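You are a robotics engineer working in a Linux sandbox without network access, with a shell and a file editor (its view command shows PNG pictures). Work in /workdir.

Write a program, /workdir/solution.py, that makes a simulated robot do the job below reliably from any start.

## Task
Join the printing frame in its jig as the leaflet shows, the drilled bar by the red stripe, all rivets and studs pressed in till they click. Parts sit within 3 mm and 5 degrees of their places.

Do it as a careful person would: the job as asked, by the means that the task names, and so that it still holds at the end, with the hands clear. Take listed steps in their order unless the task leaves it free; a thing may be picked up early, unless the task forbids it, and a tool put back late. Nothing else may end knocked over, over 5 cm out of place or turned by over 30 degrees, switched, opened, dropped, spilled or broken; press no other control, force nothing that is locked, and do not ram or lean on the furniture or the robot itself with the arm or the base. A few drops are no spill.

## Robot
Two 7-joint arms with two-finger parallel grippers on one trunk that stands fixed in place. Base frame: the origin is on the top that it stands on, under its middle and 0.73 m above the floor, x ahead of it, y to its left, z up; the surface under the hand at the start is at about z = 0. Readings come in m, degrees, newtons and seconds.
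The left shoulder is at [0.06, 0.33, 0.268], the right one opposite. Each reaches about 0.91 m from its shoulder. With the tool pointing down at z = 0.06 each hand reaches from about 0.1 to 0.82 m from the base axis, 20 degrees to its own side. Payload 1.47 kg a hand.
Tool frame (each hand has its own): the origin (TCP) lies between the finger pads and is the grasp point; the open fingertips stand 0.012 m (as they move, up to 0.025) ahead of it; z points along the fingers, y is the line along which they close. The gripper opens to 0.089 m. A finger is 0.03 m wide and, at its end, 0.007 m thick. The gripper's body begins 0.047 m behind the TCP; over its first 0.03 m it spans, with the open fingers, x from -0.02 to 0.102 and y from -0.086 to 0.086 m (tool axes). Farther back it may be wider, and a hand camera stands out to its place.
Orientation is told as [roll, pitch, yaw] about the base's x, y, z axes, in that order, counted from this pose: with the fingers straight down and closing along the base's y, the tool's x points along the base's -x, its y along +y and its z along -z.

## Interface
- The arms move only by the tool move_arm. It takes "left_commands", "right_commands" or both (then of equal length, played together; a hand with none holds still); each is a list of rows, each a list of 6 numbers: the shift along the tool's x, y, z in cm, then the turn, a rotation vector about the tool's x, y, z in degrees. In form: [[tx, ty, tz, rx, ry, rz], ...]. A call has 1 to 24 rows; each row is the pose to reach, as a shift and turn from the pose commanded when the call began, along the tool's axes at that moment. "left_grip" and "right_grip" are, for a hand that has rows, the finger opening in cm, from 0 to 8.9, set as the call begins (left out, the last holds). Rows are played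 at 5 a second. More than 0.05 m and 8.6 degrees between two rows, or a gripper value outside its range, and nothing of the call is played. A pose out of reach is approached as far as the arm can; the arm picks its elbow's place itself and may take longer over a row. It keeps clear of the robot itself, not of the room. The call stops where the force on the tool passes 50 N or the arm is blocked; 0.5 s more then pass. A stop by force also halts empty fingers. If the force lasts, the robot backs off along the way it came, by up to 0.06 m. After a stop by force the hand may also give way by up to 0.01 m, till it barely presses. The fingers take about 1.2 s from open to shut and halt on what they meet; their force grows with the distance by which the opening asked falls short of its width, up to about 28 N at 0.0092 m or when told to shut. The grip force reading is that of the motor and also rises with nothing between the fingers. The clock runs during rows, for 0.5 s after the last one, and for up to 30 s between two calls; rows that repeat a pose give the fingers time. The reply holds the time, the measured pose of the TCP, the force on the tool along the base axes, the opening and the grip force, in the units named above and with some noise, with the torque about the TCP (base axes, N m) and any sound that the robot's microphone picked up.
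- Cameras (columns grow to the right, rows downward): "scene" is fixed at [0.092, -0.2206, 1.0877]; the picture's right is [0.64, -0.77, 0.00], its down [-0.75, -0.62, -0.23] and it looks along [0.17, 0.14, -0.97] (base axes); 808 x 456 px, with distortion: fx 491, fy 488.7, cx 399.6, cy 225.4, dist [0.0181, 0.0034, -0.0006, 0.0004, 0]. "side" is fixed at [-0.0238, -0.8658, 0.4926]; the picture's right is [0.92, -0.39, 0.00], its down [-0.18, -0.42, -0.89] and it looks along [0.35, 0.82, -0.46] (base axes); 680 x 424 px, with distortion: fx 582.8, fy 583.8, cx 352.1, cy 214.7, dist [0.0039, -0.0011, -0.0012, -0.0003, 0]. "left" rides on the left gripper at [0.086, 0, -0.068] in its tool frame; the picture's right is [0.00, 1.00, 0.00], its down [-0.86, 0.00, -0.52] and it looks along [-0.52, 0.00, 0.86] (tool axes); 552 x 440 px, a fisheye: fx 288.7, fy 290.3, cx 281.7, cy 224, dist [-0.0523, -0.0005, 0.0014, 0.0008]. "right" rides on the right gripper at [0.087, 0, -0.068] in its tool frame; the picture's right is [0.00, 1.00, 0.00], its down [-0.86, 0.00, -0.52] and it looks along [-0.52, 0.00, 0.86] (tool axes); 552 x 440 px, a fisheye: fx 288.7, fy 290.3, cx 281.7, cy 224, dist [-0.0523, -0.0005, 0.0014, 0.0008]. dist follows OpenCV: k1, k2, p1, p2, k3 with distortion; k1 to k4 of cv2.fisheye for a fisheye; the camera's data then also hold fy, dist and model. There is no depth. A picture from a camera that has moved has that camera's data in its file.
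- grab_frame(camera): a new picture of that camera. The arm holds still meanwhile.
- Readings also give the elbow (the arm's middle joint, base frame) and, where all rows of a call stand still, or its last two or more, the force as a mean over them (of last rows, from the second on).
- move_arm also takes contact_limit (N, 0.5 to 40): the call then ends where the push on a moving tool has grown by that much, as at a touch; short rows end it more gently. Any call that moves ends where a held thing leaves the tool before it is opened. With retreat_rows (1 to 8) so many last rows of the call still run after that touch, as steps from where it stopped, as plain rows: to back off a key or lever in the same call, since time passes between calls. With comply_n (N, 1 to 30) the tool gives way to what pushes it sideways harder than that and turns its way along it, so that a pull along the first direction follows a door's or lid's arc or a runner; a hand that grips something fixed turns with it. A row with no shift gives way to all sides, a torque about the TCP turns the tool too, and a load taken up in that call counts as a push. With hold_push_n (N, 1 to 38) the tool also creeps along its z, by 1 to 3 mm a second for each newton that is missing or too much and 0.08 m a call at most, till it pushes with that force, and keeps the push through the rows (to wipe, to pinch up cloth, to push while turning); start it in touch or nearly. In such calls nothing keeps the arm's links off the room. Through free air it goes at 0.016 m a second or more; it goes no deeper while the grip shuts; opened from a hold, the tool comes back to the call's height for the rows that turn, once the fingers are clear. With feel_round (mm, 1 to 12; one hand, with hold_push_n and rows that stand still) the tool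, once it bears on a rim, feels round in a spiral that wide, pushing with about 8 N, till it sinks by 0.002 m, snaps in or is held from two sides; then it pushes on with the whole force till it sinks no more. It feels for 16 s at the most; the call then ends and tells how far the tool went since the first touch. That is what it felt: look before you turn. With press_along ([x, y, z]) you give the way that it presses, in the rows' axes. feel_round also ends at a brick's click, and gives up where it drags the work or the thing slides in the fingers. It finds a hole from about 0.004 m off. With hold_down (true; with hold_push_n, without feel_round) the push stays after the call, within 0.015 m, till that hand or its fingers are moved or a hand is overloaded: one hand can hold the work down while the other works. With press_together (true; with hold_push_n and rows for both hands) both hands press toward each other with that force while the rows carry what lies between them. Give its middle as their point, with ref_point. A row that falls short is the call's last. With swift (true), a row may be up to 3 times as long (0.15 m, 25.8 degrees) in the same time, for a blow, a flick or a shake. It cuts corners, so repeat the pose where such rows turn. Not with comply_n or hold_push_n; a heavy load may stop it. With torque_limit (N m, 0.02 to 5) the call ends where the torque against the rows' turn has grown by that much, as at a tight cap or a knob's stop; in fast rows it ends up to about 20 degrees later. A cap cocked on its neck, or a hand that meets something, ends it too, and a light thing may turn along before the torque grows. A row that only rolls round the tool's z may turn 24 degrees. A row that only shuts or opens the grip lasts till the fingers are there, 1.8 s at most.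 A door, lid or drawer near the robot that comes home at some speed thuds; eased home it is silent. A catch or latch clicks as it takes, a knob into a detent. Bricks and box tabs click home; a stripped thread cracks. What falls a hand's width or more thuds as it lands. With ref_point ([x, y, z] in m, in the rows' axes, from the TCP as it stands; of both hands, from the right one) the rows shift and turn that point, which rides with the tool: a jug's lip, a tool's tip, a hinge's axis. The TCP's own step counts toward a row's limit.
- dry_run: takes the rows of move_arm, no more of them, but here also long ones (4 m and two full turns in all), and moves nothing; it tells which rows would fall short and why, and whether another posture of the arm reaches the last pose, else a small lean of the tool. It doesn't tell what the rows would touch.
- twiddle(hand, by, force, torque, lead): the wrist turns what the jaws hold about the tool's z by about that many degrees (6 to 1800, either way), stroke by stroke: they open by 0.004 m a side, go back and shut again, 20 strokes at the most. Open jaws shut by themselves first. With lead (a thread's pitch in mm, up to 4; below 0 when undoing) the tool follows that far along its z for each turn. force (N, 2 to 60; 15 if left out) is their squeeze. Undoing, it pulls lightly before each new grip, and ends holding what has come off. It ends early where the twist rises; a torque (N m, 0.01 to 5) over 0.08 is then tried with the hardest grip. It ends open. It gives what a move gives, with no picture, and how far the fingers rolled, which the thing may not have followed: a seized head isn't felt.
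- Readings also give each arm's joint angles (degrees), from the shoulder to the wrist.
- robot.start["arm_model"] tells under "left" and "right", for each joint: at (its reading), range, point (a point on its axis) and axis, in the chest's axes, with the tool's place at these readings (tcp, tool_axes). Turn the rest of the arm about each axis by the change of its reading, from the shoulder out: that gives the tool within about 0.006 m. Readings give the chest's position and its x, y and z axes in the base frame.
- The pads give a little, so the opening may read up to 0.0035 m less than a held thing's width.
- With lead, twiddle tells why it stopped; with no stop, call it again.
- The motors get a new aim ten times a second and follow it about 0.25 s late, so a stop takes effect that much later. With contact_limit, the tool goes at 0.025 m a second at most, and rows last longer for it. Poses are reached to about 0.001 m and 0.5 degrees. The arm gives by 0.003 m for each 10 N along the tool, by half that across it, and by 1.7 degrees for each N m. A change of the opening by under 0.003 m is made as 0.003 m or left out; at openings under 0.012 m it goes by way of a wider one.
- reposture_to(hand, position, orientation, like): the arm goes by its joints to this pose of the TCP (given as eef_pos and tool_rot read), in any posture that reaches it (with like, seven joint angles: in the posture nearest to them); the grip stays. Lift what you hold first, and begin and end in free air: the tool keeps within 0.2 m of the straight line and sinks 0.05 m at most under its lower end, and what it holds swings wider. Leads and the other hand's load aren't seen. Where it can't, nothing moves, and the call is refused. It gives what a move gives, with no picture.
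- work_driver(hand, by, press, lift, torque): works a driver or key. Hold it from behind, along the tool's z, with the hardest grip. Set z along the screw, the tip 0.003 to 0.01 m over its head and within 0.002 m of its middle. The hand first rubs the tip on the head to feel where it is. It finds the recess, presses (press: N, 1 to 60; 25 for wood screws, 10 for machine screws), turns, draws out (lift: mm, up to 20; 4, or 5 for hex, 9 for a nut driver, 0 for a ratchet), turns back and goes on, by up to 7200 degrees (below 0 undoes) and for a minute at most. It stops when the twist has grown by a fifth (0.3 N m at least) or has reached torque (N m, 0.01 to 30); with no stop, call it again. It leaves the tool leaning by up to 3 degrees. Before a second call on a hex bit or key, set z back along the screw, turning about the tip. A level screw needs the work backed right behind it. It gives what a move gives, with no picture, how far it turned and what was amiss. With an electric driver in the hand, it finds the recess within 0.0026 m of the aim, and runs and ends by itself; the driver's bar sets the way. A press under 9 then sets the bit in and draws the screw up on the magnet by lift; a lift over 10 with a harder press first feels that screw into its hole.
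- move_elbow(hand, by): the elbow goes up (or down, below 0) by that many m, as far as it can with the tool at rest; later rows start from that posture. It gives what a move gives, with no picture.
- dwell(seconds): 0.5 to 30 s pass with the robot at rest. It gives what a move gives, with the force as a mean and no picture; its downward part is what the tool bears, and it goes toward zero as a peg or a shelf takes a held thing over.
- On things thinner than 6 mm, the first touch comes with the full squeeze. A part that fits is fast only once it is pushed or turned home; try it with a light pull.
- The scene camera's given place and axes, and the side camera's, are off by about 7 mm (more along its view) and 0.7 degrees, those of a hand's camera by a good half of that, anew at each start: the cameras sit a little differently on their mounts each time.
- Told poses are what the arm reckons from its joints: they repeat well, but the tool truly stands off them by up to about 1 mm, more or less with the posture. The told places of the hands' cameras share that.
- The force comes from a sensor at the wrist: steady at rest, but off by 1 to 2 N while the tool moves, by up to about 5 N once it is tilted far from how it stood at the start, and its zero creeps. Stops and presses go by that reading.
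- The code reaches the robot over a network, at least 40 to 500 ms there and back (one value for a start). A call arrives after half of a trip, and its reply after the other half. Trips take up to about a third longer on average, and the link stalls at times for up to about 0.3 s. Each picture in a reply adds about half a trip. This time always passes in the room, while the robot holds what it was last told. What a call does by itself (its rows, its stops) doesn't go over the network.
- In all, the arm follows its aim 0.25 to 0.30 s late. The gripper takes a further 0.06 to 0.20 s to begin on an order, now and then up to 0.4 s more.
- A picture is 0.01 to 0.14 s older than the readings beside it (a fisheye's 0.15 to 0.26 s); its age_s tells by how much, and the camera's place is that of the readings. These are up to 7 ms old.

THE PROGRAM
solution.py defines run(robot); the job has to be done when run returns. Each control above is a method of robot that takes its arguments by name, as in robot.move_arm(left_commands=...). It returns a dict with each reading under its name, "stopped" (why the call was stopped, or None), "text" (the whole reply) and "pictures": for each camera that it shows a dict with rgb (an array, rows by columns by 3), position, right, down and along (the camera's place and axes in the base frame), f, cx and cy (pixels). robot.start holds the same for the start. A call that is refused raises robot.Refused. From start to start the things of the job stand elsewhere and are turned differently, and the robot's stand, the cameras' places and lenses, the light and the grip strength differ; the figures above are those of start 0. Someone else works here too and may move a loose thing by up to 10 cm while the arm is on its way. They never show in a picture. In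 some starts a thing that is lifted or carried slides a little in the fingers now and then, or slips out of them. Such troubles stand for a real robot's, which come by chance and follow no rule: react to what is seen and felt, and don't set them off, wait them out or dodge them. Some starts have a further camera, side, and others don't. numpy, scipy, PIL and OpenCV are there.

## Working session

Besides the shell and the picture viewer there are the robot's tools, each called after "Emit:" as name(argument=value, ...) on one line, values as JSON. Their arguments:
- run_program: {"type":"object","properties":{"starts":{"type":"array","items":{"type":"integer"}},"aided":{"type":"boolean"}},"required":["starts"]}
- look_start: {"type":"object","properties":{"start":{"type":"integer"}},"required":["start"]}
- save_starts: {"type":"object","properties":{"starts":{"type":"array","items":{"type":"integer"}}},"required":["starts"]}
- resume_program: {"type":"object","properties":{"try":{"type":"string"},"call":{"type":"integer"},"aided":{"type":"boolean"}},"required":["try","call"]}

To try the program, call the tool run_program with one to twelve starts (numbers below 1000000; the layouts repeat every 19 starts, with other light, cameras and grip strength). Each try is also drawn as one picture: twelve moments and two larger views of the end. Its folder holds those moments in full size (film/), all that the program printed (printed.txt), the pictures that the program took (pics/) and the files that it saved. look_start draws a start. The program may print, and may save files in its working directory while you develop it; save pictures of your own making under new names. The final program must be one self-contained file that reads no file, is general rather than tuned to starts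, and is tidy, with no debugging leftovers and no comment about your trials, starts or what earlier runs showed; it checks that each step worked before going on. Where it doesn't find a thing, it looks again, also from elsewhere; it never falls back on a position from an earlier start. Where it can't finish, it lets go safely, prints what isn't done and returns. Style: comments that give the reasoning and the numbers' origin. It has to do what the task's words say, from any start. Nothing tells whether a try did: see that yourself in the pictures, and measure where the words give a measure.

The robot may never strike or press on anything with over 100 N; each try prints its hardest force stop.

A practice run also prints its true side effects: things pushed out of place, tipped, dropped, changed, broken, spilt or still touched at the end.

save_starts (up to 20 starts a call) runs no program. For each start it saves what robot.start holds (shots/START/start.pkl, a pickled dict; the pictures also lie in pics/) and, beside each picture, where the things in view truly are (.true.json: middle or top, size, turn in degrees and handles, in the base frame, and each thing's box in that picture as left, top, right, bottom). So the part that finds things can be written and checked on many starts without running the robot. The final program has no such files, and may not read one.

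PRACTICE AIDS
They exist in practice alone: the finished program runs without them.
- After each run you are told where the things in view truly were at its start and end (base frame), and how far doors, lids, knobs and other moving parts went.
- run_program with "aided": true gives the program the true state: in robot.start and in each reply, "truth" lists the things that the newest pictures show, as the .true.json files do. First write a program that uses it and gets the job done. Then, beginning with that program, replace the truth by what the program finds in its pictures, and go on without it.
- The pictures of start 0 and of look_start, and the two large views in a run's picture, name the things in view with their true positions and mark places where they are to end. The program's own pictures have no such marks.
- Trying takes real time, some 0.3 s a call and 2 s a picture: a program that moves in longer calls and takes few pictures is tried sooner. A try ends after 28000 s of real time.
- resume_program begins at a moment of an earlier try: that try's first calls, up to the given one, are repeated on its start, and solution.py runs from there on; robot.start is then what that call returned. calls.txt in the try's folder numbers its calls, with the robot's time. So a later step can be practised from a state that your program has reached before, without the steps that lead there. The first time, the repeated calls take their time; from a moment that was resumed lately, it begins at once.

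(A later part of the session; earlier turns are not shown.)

Emit:
run_program(starts=[0], aided=true)

```text
start 0: the program ran to its end; ended at 72 s after 54 calls; force stops 0; side effects: none; picture: runs/004_start0/film.png
truly, at the start (base frame, m): frame jig middle [0.308, -0.011, 0.015], turned -90.0 degrees; short bar middle [0.356, 0.383, 0.021], turned 176.0 degrees; drilled long bar middle [0.31, 0.322, 0.021], turned -2.0 degrees; short bar middle [0.307, 0.264, 0.021], turned -2.0 degrees; plain long bar middle [0.305, 0.206, 0.021], turned -2.0 degrees; black push rivet middle [0.296, -0.227, 0.007], turned 63.0 degrees; black push rivet middle [0.271, -0.378, 0.028], turned -90.0 degrees; black push rivet middle [0.297, -0.196, 0.007], turned 35.0 degrees; black push rivet middle [0.373, -0.432, 0.008], turned -67.0 degrees; red register stud middle [0.401, -0.318, 0.036], turned -90.0 degrees; red register stud middle [0.401, -0.378, 0.036], turned -90.0 degrees; frame leaflet middle [0.578, 0.023, 0.133], turned -91.0 degrees; rivet board middle [0.336, -0.348, 0.017], turned -90.0 degrees; timber board middle [0.312, 0.293, 0.009], turned -92.0 degrees
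truly, at the end (base frame, m): frame jig middle [0.308, -0.011, 0.015], turned -90.0 degrees; short bar middle [0.356, 0.383, 0.021], turned 176.0 degrees; drilled long bar middle [0.31, 0.322, 0.021], turned -2.0 degrees; short bar middle [0.307, 0.264, 0.021], turned -2.0 degrees; plain long bar middle [0.305, 0.206, 0.021], turned -2.0 degrees; black push rivet middle [0.296, -0.227, 0.007], turned 63.0 degrees; black push rivet middle [0.271, -0.378, 0.028], turned -90.0 degrees; black push rivet middle [0.297, -0.196, 0.007], turned 35.0 degrees; black push rivet middle [0.373, -0.432, 0.008], turned -67.0 degrees; red register stud middle [0.401, -0.318, 0.036], turned -90.0 degrees; red register stud middle [0.401, -0.378, 0.036], turned -90.0 degrees; timber board middle [0.312, 0.293, 0.009], turned -92.0 degrees; rivet board middle [0.336, -0.348, 0.017], turned -90.0 degrees; frame leaflet middle [0.578, 0.023, 0.133], turned -91.0 degrees
73.  -85.  -73.  133.  -73.  106. -131.]
go right [ 0.45 -0.5   0.1 ] t 57.1 err [-57.9  -6.7  28.3] [ -3.73   6.31 -20.74] F [0.1, 0.1, 0.0] w 0.04 0.1 None [] 1.2s [  73.  -85.  -73.  133.  -73.  106. -131.]
go right [ 0.45 -0.5   0.1 ] t 59.6 err [-57.9  -6.7  28.3] [ -3.73   6.31 -20.74] F [0.1, 0.1, 0.0] w 0.026 0.0 None [] 1.1s [  73.  -85.  -73.  133.  -73.  106. -131.]
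go right [ 0.45 -0.5   0.1 ] t 61.9 err [-57.9  -6.7  28.2] [ -3.73   6.31 -20.74] F [0.1, 0.1, 0.0] w 0.0161 0.1 None [] 1.0s [  73.  -85.  -73.  133.  -73.  106. -131.]
go right [ 0.45 -0.5   0.1 ] t 64.2 err [-57.9  -6.7  28.2] [ -3.73   6.31 -20.74] F [0.1, 0.0, 0.0] w 0.0 22.8 None [] 1.1s [  73.  -85.  -73.  133.  -73.  106. -131.]
go right [ 0.45 -0.5   0.04] t 66.0 err [-64.9  -9.   29.4] [ -3.73   6.31 -20.74] F [0.0, 0.2, 0.2] w 0.0 23.1 None [] 0.9s [  70.  -88.  -81.  137.  -81.  102. -132.]
go right [ 0.45 -0.5   0.  ] t 69.6 err [-69.7 -10.6  29.7] [ -3.73   6.31 -20.74] F [0.0, 0.1, 0.1] w 0.0 22.2 None [] 2.6s [  69.  -90.  -87.  138.  -87.   99. -132.]
t: 69.6
left_eef_pos: [0.362, 0.2547, 0.1466]
left_tool_rot: [-0.3, -0.6, 39.9]
left_ft_force: [0.1, 0.2, -0.1]
left_moment: [-0.04, 0.02, 0.0]
left_width: 0.0888
left_finger_force: 0.0
left_joint angles: [62.2, -36.6, -47.5, 154.0, -32.2, 56.5, -100.2]
left_elbow: [0.0262, 0.4771, 0.5239]
right_eef_pos: [0.3803, -0.5106, 0.0297]
right_tool_rot: [-4.8, 5.5, -21.0]
right_ft_force: [0.0, 0.1, 0.1]
right_moment: [0.0, 0.0, 0.0]
right_width: 0.0
right_finger_force: 22.2
right_joint angles: [68.9, -90.1, -87.3, 138.4, -87.1, 99.1, -131.9]
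right_elbow: [0.0032, -0.6219, 0.2699]
right joints allow a turn about the tool's z of: [310.0, -40.0]
chest position: [0.0, -0.0002, 0.2679]
chest axes: [[1.0, 0.0, 0.0], [0.0, 1.0, 0.0], [0.0, 0.0, 1.0]]
hardest press of base, trunk or arm so far: 145 N
stops so far: 5
['stopped', 'text', 't', 'left_eef_pos', 'left_tool_rot', 'left_ft_force', 'left_moment', 'left_width', 'left_finger_force', 'left_joint angles', 'left_elbow', 'right_eef_pos', 'right_tool_rot', 'right_ft_force', 'right_moment', 'right_width', 'right_finger_force', 'right_joint angles', 'right_elbow', "right joints allow a turn about the tool's z of", 'chest position', 'chest axes', 'hardest press of base, trunk or arm so far', 'stops so far', 'truth', 'pictures']
go right [ 0.45 -0.5   0.1 ] t 71.6 err [-0.1  0.1 -0.3] [-0.   0.2  0.2] F [-0.3, 0.3, 0.1] w 0.0 22.7 None [] 1.1s [  78.  -90.  -78.  129.  -82.   99. -152.]
```

```bash
cd /workdir; ls runs/004_start0 runs/004_start0/pics | head -70 | tr '\n' ' '; cut -c1-260 runs/004_start0/printed.txt | head -130; head -20 runs/004_start0/calls.txt | cut -c1-200
```

```text
runs/004_start0: calls.txt film film.png log.pkl pics printed.txt solution.py  runs/004_start0/pics: 000_left.json 000_left.png 000_right.json 000_right.png 000_scene.json 000_scene.png 000_side.json 000_side.png 003_left.json 003_left.png 006_left.json 006_left.png 008_left.json 008_left.png 010_left.json 010_left.png 013_left.json 013_left.png 016_left.json 016_left.png 018_left.json 018_left.png 020_left.json 020_left.png 023_left.json 023_left.png 025_left.json 025_left.png 028_left.json 028_left.png 030_left.json 030_left.png 033_right.json 033_right.png 035_right.json 035_right.png 039_right.json 039_right.png 041_right.json 041_right.png 043_right.json 043_right.png 046_right.json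 046_right.png 048_right.json 048_right.png 051_right.json 051_right.png 053_right.json 053_right.png 056_right.json 056_right.png 058_right.json 058_right.png 060_right.json 060_right.png 064_side.json 064_side.png [{'name': 'frame jig', 'centre': [0.308, -0.011, 0.015], 'size': [0.3, 0.25, 0.03], 'yaw': -90.0, 'tilt': 0, 'foot_top_z': [0.0, 0.03]}, {'name': 'short bar', 'centre': [0.356, 0.383, 0.021], 'size': [0.21, 0.026, 0.024], 'yaw': 176.0, 'tilt': 0, 'foot_top_z':
go right [ 0.33 -0.4   0.25] t 1.7 err [-0.2  0.  -0.2] [ 0.1 -0.  -0.1] F [0.1, 0.2, 0.0] w 0.0888 0.2 None [] 0.9s [  57.  -69.  -46.  143.  -43.   95. -149.]
t: 1.7
left_eef_pos: [0.3885, 0.0507, 0.306]
left_tool_rot: [-0.1, -0.1, -0.1]
left_ft_force: [-0.1, 0.0, 0.0]
left_moment: [0.0, -0.01, 0.0]
left_width: 0.0888
left_finger_force: 0.1
left_joint angles: [34.9, -9.5, 5.0, 114.3, 0.9, 75.0, -140.5]
left_elbow: [0.0599, 0.3241, 0.566]
right_eef_pos: [0.3298, -0.4, 0.2498]
right_tool_rot: [0.1, 0.0, -0.1]
right_ft_force: [0.1, 0.2, 0.0]
right_moment: [-0.02, 0.03, -0.01]
right_width: 0.0888
right_finger_force: 0.2
right_joint angles: [57.2, -68.9, -46.5, 143.3, -42.7, 95.4, -148.6]
right_elbow: [-0.0488, -0.5691, 0.407]
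right joints allow a turn about the tool's z of: [360.0, -60.0]
chest position: [0.0, -0.0002, 0.2679]
chest axes: [[1.0, -0.0001, 0.0], [0.0001, 1.0, 0.0], [0.0, 0.0, 1.0]]
['stopped', 'text', 't', 'left_eef_pos', 'left_tool_rot', 'left_ft_force', 'left_moment', 'left_width', 'left_finger_force', 'left_joint angles', 'left_elbow', 'right_eef_pos', 'right_tool_rot', 'right_ft_force', 'right_moment', 'right_width', 'right_finger_fo
go left [0.33 0.   0.25] t 3.2 err [-0.1  0.1 -0.2] [ 0.  -0.1  0. ] F [0.1, 0.1, 0.1] w 0.0888 0.1 None [] 0.8s [  39.   -9.   11.  123.    2.   66. -131.]
t: 3.2
left_eef_pos: [0.3299, 0.0001, 0.2498]
left_tool_rot: [0.0, -0.1, 0.0]
left_ft_force: [0.1, 0.1, 0.1]
left_moment: [-0.02, 0.02, 0.0]
left_width: 0.0888
left_finger_force: 0.1
left_joint angles: [39.0, -9.3, 11.1, 123.2, 1.9, 65.9, -130.8]
left_elbow: [0.0569, 0.3202, 0.5661]
right_eef_pos: [0.3301, -0.3996, 0.2502]
right_tool_rot: [0.0, 0.0, -0.1]
right_ft_force: [0.0, 0.1, -0.1]
right_moment: [-0.01, 0.01, 0.0]
right_width: 0.0888
right_finger_force: 0.1
right_joint angles: [57.2, -68.7, -46.4, 143.2, -42.7, 95.4, -148.5]
right_elbow: [-0.0489, -0.5691, 0.4079]
left joints allow a turn about the tool's z of: [40.0, -310.0]
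chest position: [0.0, -0.0002, 0.2679]
chest axes: [[1.0, 0.0, 0.0], [0.0, 1.0, 0.0], [0.0, 0.0, 1.0]]
['stopped', 'text', 't', 'left_eef_pos', 'left_tool_rot', 'left_ft_force', 'left_moment', 'left_width', 'left_finger_force', 'left_joint angles', 'left_elbow', 'right_eef_pos', 'right_tool_rot', 'right_ft_force', 'right_moment', 'right_width', 'right_finger_fo
taken ['stopped', 'text', 'taken', 'truth', 'pictures'] 0.7304127216339111
go left [0.33 0.   0.2 ] t 5.3 err [-0.1 -0.2  1. ] [-0.   0.1  0.3] F [-0.1, 0.0, 0.1] w 0.0888 0.0 None [] 1.0s [  34.   12.    6.  108.   18.   85. -145.]
go left [0.4  0.1  0.07] t 7.7 err [ 0.5  0.1 -0.2] [-0.1  0.3  0. ] F [-0.1, 0.5, -0.7] w 0.0888 0.1 None [] 1.1s [  32.    5.    2.  140.    0.   35. -146.]
go left [0.22 0.1  0.07] t 10.2 err [-0.7  0.6  0. ] [-0.1 -0.   0.1] F [0.3, 0.2, -0.2] w 0.0888 0.0 None [] 1.2s [  44.  -20.   13.  166.    8.   33. -131.]
go left [0.22 0.1  0.07] t 14.0 err [0.2 0.1 0.3] [-0.3  0.   0. ] F [0.3, 0.0, -0.2] w 0.0888 0.1 None [] 1.9s [ 30. -22.  29. 166.  19.  34. -48.]
go left [0.22 0.1  0.07] t 16.5 err [-0.1 -0.2  0.2] [-0.21  0.07  0.  ] F [-0.1, 0.0, -0.2] w 0.0888 0.0 None [] 1.3s [ 38. -20.  20. 166.  13.  34. -89.]
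go left [0.22 0.23 0.08] t 19.8 err [  0.2 -75.8  -6.6] [-0.03 -0.32 25.4 ] F [0.3, 0.0, -0.2] w 0.0888 0.1 stopped in row 4 (left hand): the arm was blocked (forearm on something outside); the commanded pose is now the measured one [] 1.8s [ 86. -41. -49. 172
go left [0.22 0.33 0.08] t 21.4 err [   0.6 -175.4   -6. ] [ 0.11 -0.49 25.1 ] F [0.0, -0.2, -0.3] w 0.0888 0.1 stopped in row 2 (left hand): the arm was blocked (forearm on something outside); the commanded pose is now the measured one [] 0.8s [ 86. -42. -49.
go left [0.42 0.33 0.08] t 23.7 err [-197.2 -173.2   -6.7] [ 0.46 -0.73 23.8 ] F [0.1, 0.0, -0.3] w 0.0888 0.0 stopped in row 2 (left hand): the arm was blocked (forearm on something outside); the commanded pose is now the measured one [] 1.3s [ 82. -39. -45. 
go left [0.4  0.33 0.08] t 26.4 err [-151.6 -149.9   -5.9] [ 9.30e-01 -4.00e-02 -5.75e+01] F [0.2, 0.0, -0.1] w 0.0888 0.0 stopped in row 3 (left hand): the arm was blocked (forearm on something outside); the commanded pose is now the measured one [] 1.3s [ 72
go left [0.4  0.22 0.08] t 29.2 err [0.5 0.5 0.5] [-0.1  0.1  0.1] F [0.2, -0.1, -0.2] w 0.0888 0.0 None [] 1.4s [ 70.  -9. -54. 151. -13.  36. -63.]
go left [0.33 0.28 0.2 ] t 33.0 err [ 32.  -25.2 -53.4] [-0.08 -0.68 39.9 ] F [0.0, 0.0, -0.2] w 0.0888 0.0 stopped in row 9 (left hand): the arm was blocked (forearm on something outside); the commanded pose is now the measured one [] 2.0s [  62.  -37.  -48. 
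go right [ 0.31 -0.21  0.06] t 35.6 err [0.3 0.4 0.5] [-0.2  0.2 -0.2] F [0.2, 0.0, 0.2] w 0.0888 0.0 None [] 1.3s [  87.  -40.  -71.  163.  -55.   49. -115.]
go right [ 0.33  -0.21   0.035] t 37.1 err [0.5 0.7 0.1] [-0.1  0.1  0. ] F [0.2, -0.1, 0.4] w 0.0888 0.2 None [] 0.7s [  97.  -33.  -84.  160.  -57.   40. -116.]
go right [ 0.33 -0.21  0.08] t 38.8 err [ 0.1  0.7 -0.1] [ 0.1 -0.1 -0.1] F [0.1, 0.0, 0.0] w 0.0888 0.1 None [] 0.8s [  87.  -41.  -69.  159.  -51.   51. -118.]
go right [ 0.4  -0.35  0.08] t 40.6 err [-0.1  0.6 -0.1] [ 0.1 -0.  -0.1] F [-0.1, 0.1, 0.1] w 0.0888 0.1 None [] 1.0s [  75.  -46.  -81.  150.  -58.   57. -141.]
go right [ 0.29 -0.37  0.07] t 42.5 err [0.1 1.1 0.6] [ 0.  -0.2  0. ] F [0.0, -0.2, 0.0] w 0.0888 0.1 None [] 0.8s [  44.  -60.  -67.  170.  -62.   64. -146.]
go right [ 0.35 -0.35  0.15] t 45.2 err [-0.2  0.5 -0.6] [ 0.   0.  -0.1] F [0.0, 0.1, 0.0] w 0.0888 0.2 None [] 1.1s [  58.  -56.  -58.  155.  -48.   71. -144.]
go right [ 0.38 -0.37  0.08] t 47.9 err [-9.7  8.7 23.9] [ -3.61   6.29 -20.76] F [-0.1, -0.6, -0.2] w 0.0888 0.1 None [] 1.2s [  69. -116.  -74.  157.  -85.  106. -175.]
go right [ 0.45 -0.5   0.1 ] t 51.6 err [-57.9  -6.7  28.4] [ -3.73   6.31 -20.74] F [0.1, 0.1, 0.0] w 0.0888 0.0 None [] 1.8s [  73.  -85.  -73.  133.  -73.  106. -131.]
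go right [ 0.45 -0.5   0.1 ] t 54.5 err [-57.9  -6.7  28.4] [ -3.73   6.31 -20.74] F [0.1, 0.1, 0.0] w 0.06 0.0 None [] 1.2s [  73.  -85.  -73.  133.  -73.  106. -131.]
go right [ 0.45 -0.5   0.1 ] t 57.1 err [-57.9  -6.7  28.3] [ -3.73   6.31 -20.74] F [0.1, 0.1, 0.0] w 0.04 0.1 None [] 1.2s [  73.  -85.  -73.  133.  -73.  106. -131.]
go right [ 0.45 -0.5   0.1 ] t 59.6 err [-57.9  -6.7  28.3] [ -3.73   6.31 -20.74] F [0.1, 0.1, 0.0] w 0.026 0.0 None [] 1.1s [  73.  -85.  -73.  133.  -73.  106. -131.]
go right [ 0.45 -0.5   0.1 ] t 61.9 err [-57.9  -6.7  28.2] [ -3.73   6.31 -20.74] F [0.1, 0.1, 0.0] w 0.0161 0.1 None [] 1.0s [  73.  -85.  -73.  133.  -73.  106. -131.]
go right [ 0.45 -0.5   0.1 ] t 64.2 err [-57.9  -6.7  28.2] [ -3.73   6.31 -20.74] F [0.1, 0.0, 0.0] w 0.0 22.8 None [] 1.1s [  73.  -85.  -73.  133.  -73.  106. -131.]
go right [ 0.45 -0.5   0.04] t 66.0 err [-64.9  -9.   29.4] [ -3.73   6.31 -20.74] F [0.0, 0.2, 0.2] w 0.0 23.1 None [] 0.9s [  70.  -88.  -81.  137.  -81.  102. -132.]
go right [ 0.45 -0.5   0.  ] t 69.6 err [-69.7 -10.6  29.7] [ -3.73   6.31 -20.74] F [0.0, 0.1, 0.1] w 0.0 22.2 None [] 2.6s [  69.  -90.  -87.  138.  -87.   99. -132.]
t: 69.6
left_eef_pos: [0.362, 0.2547, 0.1466]
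left_tool_rot: [-0.3, -0.6, 39.9]
left_ft_force: [0.1, 0.2, -0.1]
left_moment: [-0.04, 0.02, 0.0]
left_width: 0.0888
left_finger_force: 0.0
left_joint angles: [62.2, -36.6, -47.5, 154.0, -32.2, 56.5, -100.2]
left_elbow: [0.0262, 0.4771, 0.5239]
right_eef_pos: [0.3803, -0.5106, 0.0297]
right_tool_rot: [-4.8, 5.5, -21.0]
right_ft_force: [0.0, 0.1, 0.1]
right_moment: [0.0, 0.0, 0.0]
right_width: 0.0
right_finger_force: 22.2
right_joint angles: [68.9, -90.1, -87.3, 138.4, -87.1, 99.1, -131.9]
right_elbow: [0.0032, -0.6219, 0.2699]
right joints allow a turn about the tool's z of: [310.0, -40.0]
chest position: [0.0, -0.0002, 0.2679]
chest axes: [[1.0, 0.0, 0.0], [0.0, 1.0, 0.0], [0.0, 0.0, 1.0]]
hardest press of base, trunk or arm so far: 145 N
stops so far: 5
['stopped', 'text', 't', 'left_eef_pos', 'left_tool_rot', 'left_ft_force', 'left_moment', 'left_width', 'left_finger_force', 'left_joint angles', 'left_elbow', 'right_eef_pos', 'right_tool_rot', 'right_ft_force', 'right_moment', 'right_width', 'right_finger_fo
go right [ 0.45 -0.5   0.1 ] t 71.6 err [-0.1  0.1 -0.3] [-0.   0.2  0.2] F [-0.3, 0.3, 0.1] w 0.0 22.7 None [] 1.1s [  78.  -90.  -78.  129.  -82.   99. -152.]
1 1.7 s move_arm
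2 3.2 s move_arm
3 3.5 s grab_frame
4 5.3 s move_arm
5 5.6 s grab_frame
6 7.7 s move_arm
7 8.0 s grab_frame
8 10.2 s move_arm
9 10.5 s grab_frame
10 14.0 s move_arm
11 14.3 s grab_frame
12 16.5 s move_arm
13 16.9 s grab_frame
14 19.8 s move_arm
15 20.1 s grab_frame
16 21.4 s move_arm
17 21.7 s grab_frame
18 23.7 s move_arm
19 24.1 s grab_frame
20 26.4 s move_arm
```

View /workdir/runs/004_start0/film.png

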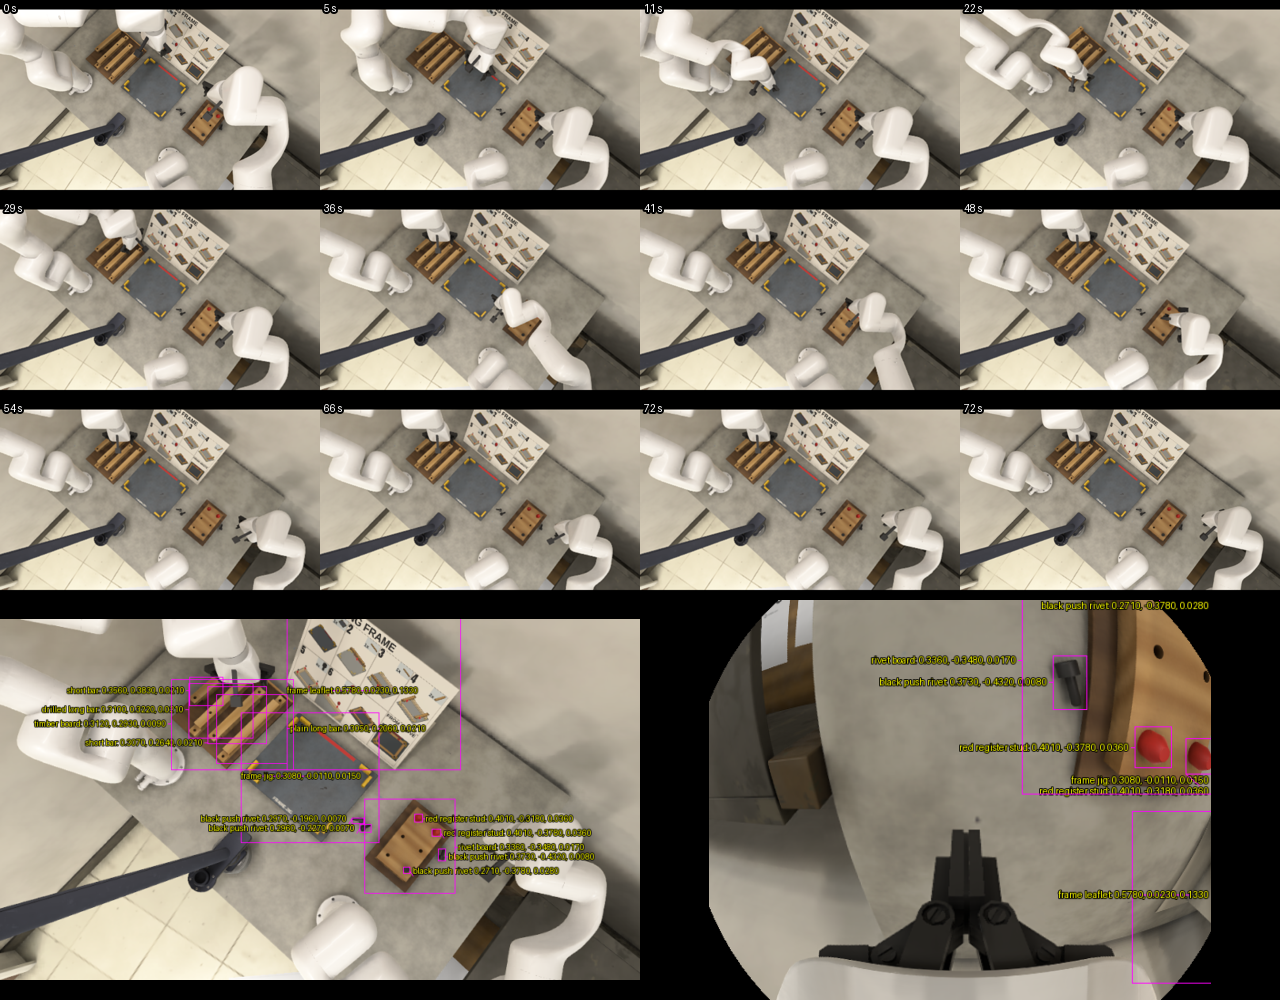

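```bash
cd /workdir; ls runs/004_start0/film; grep -o "go left.*" runs/004_start0/printed.txt | sed 's/stopped in row/S/; s/the commanded.*one//' | cut -c1-250 | tail -7; python3 -c "
import pickle,cv2,numpy as np
L=pickle.load(open('runs/004_start0/log.pkl','rb'))
print([(i,l['tag']) for i,l in enumerate(L)])
def mos(idx,name,n=3):
    ims=[L[i]['rgb'][:,:,::-1] for i in idx]
    cv2.imwrite(name,np.vstack([np.hstack(ims[i:i+n]) for i in range(0,len(ims),n)]))
mos([0,1,2,3,4,5,6,10,11],'v/a.png')
mos([12,13,14,15,16,17,18,21,22],'v/b.png')
"
```

```text
00_0s.png
01_5s.png
02_11s.png
03_22s.png
04_29s.png
05_36s.png
06_41s.png
07_48s.png
08_54s.png
09_66s.png
10_72s.png
11_72s.png
go left [0.22 0.1  0.07] t 16.5 err [-0.1 -0.2  0.2] [-0.21  0.07  0.  ] F [-0.1, 0.0, -0.2] w 0.0888 0.0 None [] 1.3s [ 38. -20.  20. 166.  13.  34. -89.]
go left [0.22 0.23 0.08] t 19.8 err [  0.2 -75.8  -6.6] [-0.03 -0.32 25.4 ] F [0.3, 0.0, -0.2] w 0.0888 0.1 S 4 (left hand): the arm was blocked (forearm on something outside);  [] 1.8s [ 86. -41. -49. 172. -43.  47. -77.]
go left [0.22 0.33 0.08] t 21.4 err [   0.6 -175.4   -6. ] [ 0.11 -0.49 25.1 ] F [0.0, -0.2, -0.3] w 0.0888 0.1 S 2 (left hand): the arm was blocked (forearm on something outside);  [] 0.8s [ 86. -42. -49. 172. -43.  48. -77.]
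go left [0.42 0.33 0.08] t 23.7 err [-197.2 -173.2   -6.7] [ 0.46 -0.73 23.8 ] F [0.1, 0.0, -0.3] w 0.0888 0.0 S 2 (left hand): the arm was blocked (forearm on something outside);  [] 1.3s [ 82. -39. -45. 172. -40.  46. -81.]
go left [0.4  0.33 0.08] t 26.4 err [-151.6 -149.9   -5.9] [ 9.30e-01 -4.00e-02 -5.75e+01] F [0.2, 0.0, -0.1] w 0.0888 0.0 S 3 (left hand): the arm was blocked (forearm on something outside);  [] 1.3s [ 72. -37. -42. 171. -36.  44. -83.]
go left [0.4  0.22 0.08] t 29.2 err [0.5 0.5 0.5] [-0.1  0.1  0.1] F [0.2, -0.1, -0.2] w 0.0888 0.0 None [] 1.4s [ 70.  -9. -54. 151. -13.  36. -63.]
go left [0.33 0.28 0.2 ] t 33.0 err [ 32.  -25.2 -53.4] [-0.08 -0.68 39.9 ] F [0.0, 0.0, -0.2] w 0.0888 0.0 S 9 (left hand): the arm was blocked (forearm on something outside);  [] 2.0s [  62.  -37.  -48.  154.  -32.   56. -100.]
[(0, 'jig'), (1, 'jig'), (2, 'corner'), (3, 'corner'), (4, 'corner'), (5, 'corner'), (6, 'bars'), (7, 'bars'), (8, 'bars'), (9, 'bars'), (10, 'bars'), (11, 'bars'), (12, 'riv'), (13, 'riv'), (14, 'stud'), (15, 'riv'), (16, 'board'), (17, 'board'), (18, 'open'), (19, 'g0.06'), (20, 'g0.04'), (21, 'g0.026'), (22, 'g0.016'), (23, 'g0'), (24, '')]
```

View /workdir/v/a.png

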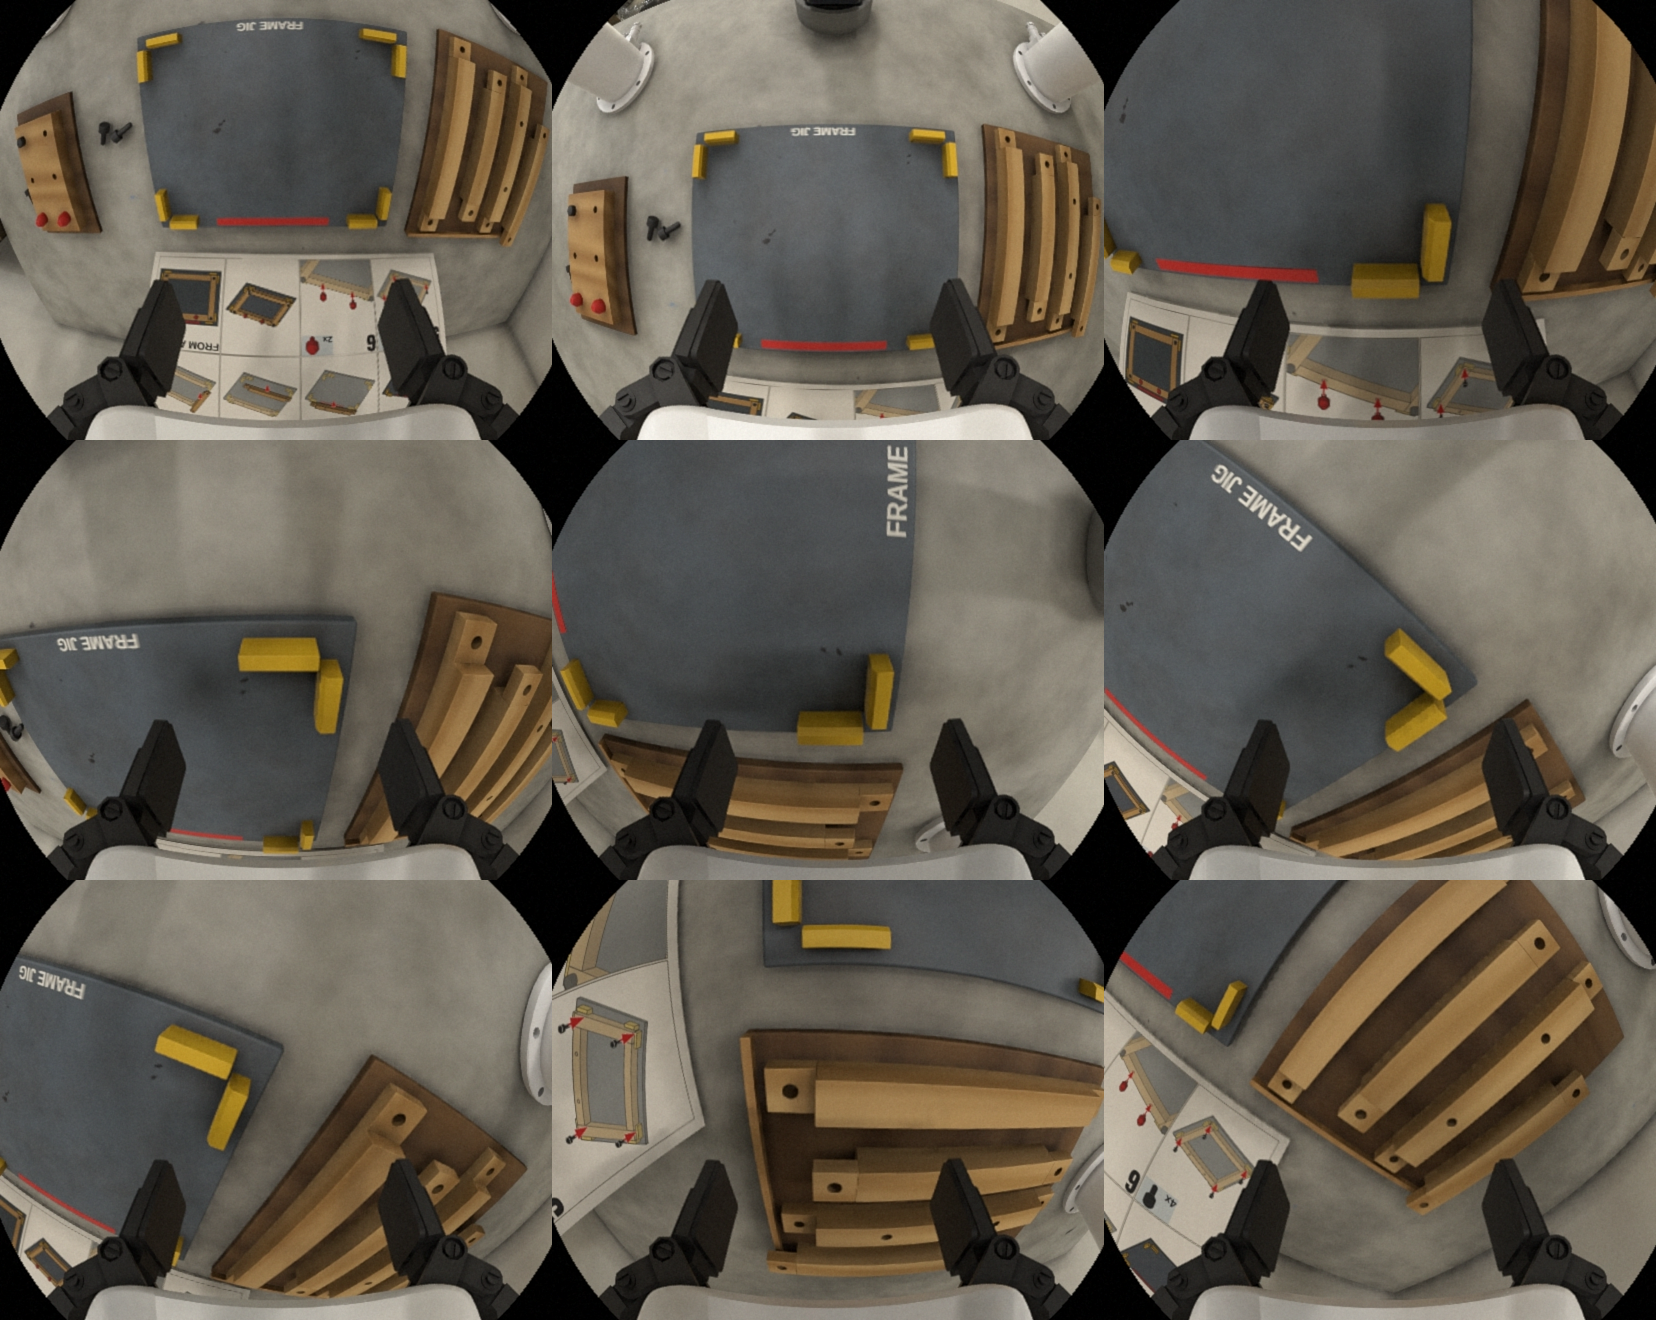

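View /workdir/v/b.png

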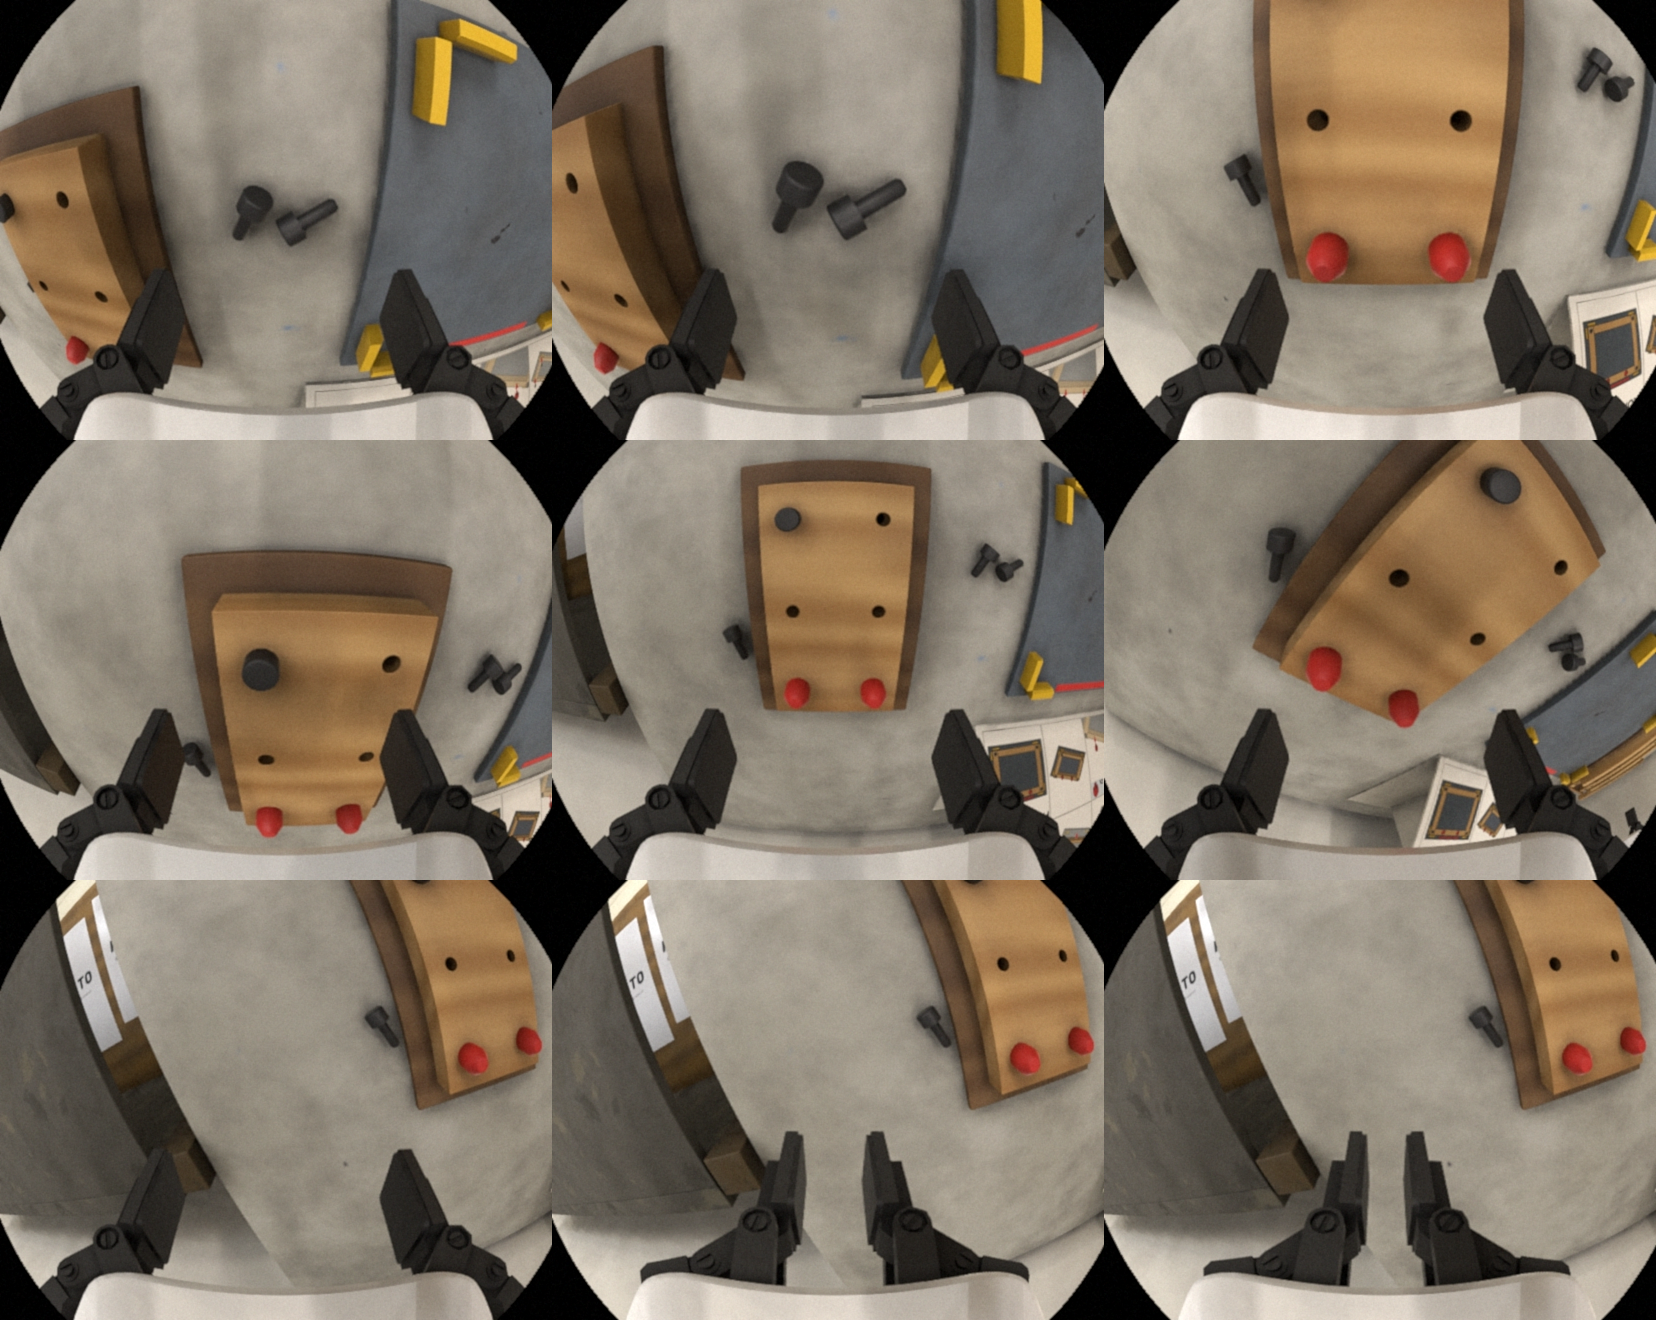

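```bash
cd /workdir; cat > dev/cam.py <<'EOF'
import numpy as np, cv2
def project(p, X):
    Rc=np.array([p['right'],p['down'],p['along']],float); Y=(np.asarray(X,float)-p['position'])@Rc.T
    k=p['dist']
    if p['model']=='fisheye':
        r=np.hypot(Y[...,0],Y[...,1])+1e-12; t=np.arctan2(r,Y[...,2]); t2=t*t
        d=t*(1+t2*(k[0]+t2*(k[1]+t2*(k[2]+t2*k[3]))))/r
        x,y=Y[...,0]*d,Y[...,1]*d
    else:
        a,b=Y[...,0]/Y[...,2],Y[...,1]/Y[...,2]; r2=a*a+b*b; g=1+r2*(k[0]+r2*(k[1]+r2*k[4]))
        x=a*g+2*k[2]*a*b+k[3]*(r2+2*a*a); y=b*g+k[2]*(r2+2*b*b)+2*k[3]*a*b
    return np.stack([p['cx']+p['f']*x,p['cy']+p['fy']*y],-1)
def rays(p,uv):
    uv=np.asarray(uv,float); x=(uv[...,0]-p['cx'])/p['f']; y=(uv[...,1]-p['cy'])/p['fy']; k=p['dist']
    if p['model']=='fisheye':
        d=np.hypot(x,y)+1e-12; t=d.copy()
        for _ in range(10):
            t2=t*t; t=d/(1+t2*(k[0]+t2*(k[1]+t2*(k[2]+t2*k[3]))))
        v=np.stack([np.sin(t)*x/d,np.sin(t)*y/d,np.cos(t)],-1)
    else:
        a,b=x.copy(),y.copy()
        for _ in range(10):
            r2=a*a+b*b; g=1+r2*(k[0]+r2*(k[1]+r2*k[4]))
            a,b=(x-2*k[2]*a*b-k[3]*(r2+2*a*a))/g,(y-k[2]*(r2+2*b*b)-2*k[3]*a*b)/g
        v=np.stack([a,b,np.ones_like(a)],-1); v/=np.linalg.norm(v,axis=-1,keepdims=True)
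    return v@np.array([p['right'],p['down'],p['along']],float)
def ortho(p,x0,x1,y0,y1,z,res):
    xs=np.arange(x1,x0,-res); ys=np.arange(y1,y0,-res)
    X=np.stack(np.broadcast_arrays(xs[:,None],ys[None,:],z),-1)
    uv=project(p,X).astype(np.float32)
    return cv2.remap(p['rgb'],uv[...,0],uv[...,1],cv2.INTER_CUBIC)
EOF
python3 -c "
import sys; sys.path.insert(0,'dev')
from cam import *
import pickle
ims=[]
for s in [0,1,3,4,6,7,8,12,13,16,1000,50000]:
    d=pickle.load(open(f'shots/{s}/start.pkl','rb'))
    im=ortho(d['pictures']['scene'],-0.3,0.95,-0.8,0.8,0,0.003)[:,:,::-1].copy()
    for v in np.arange(-0.8,0.9,0.1):
        c=int((0.8-v)/0.003); cv2.line(im,(c,0),(c,8),(0,0,255),1); r=int((0.95-v)/0.003); cv2.line(im,(0,r),(8,r),(0,0,255),1)
    c=int((0.8-0.6)/0.003); cv2.line(im,(c,0),(c,500),(0,255,0),1); r=int((0.95-0.7)/0.003); cv2.line(im,(0,r),(600,r),(0,255,0),1)
    cv2.putText(im,str(s),(10,30),0,1,(0,0,255),2); ims.append(im)
cv2.imwrite('v/a.png',np.vstack([np.hstack(ims[i:i+3]) for i in range(0,12,3)]))
"
```

```text
(no output)
```

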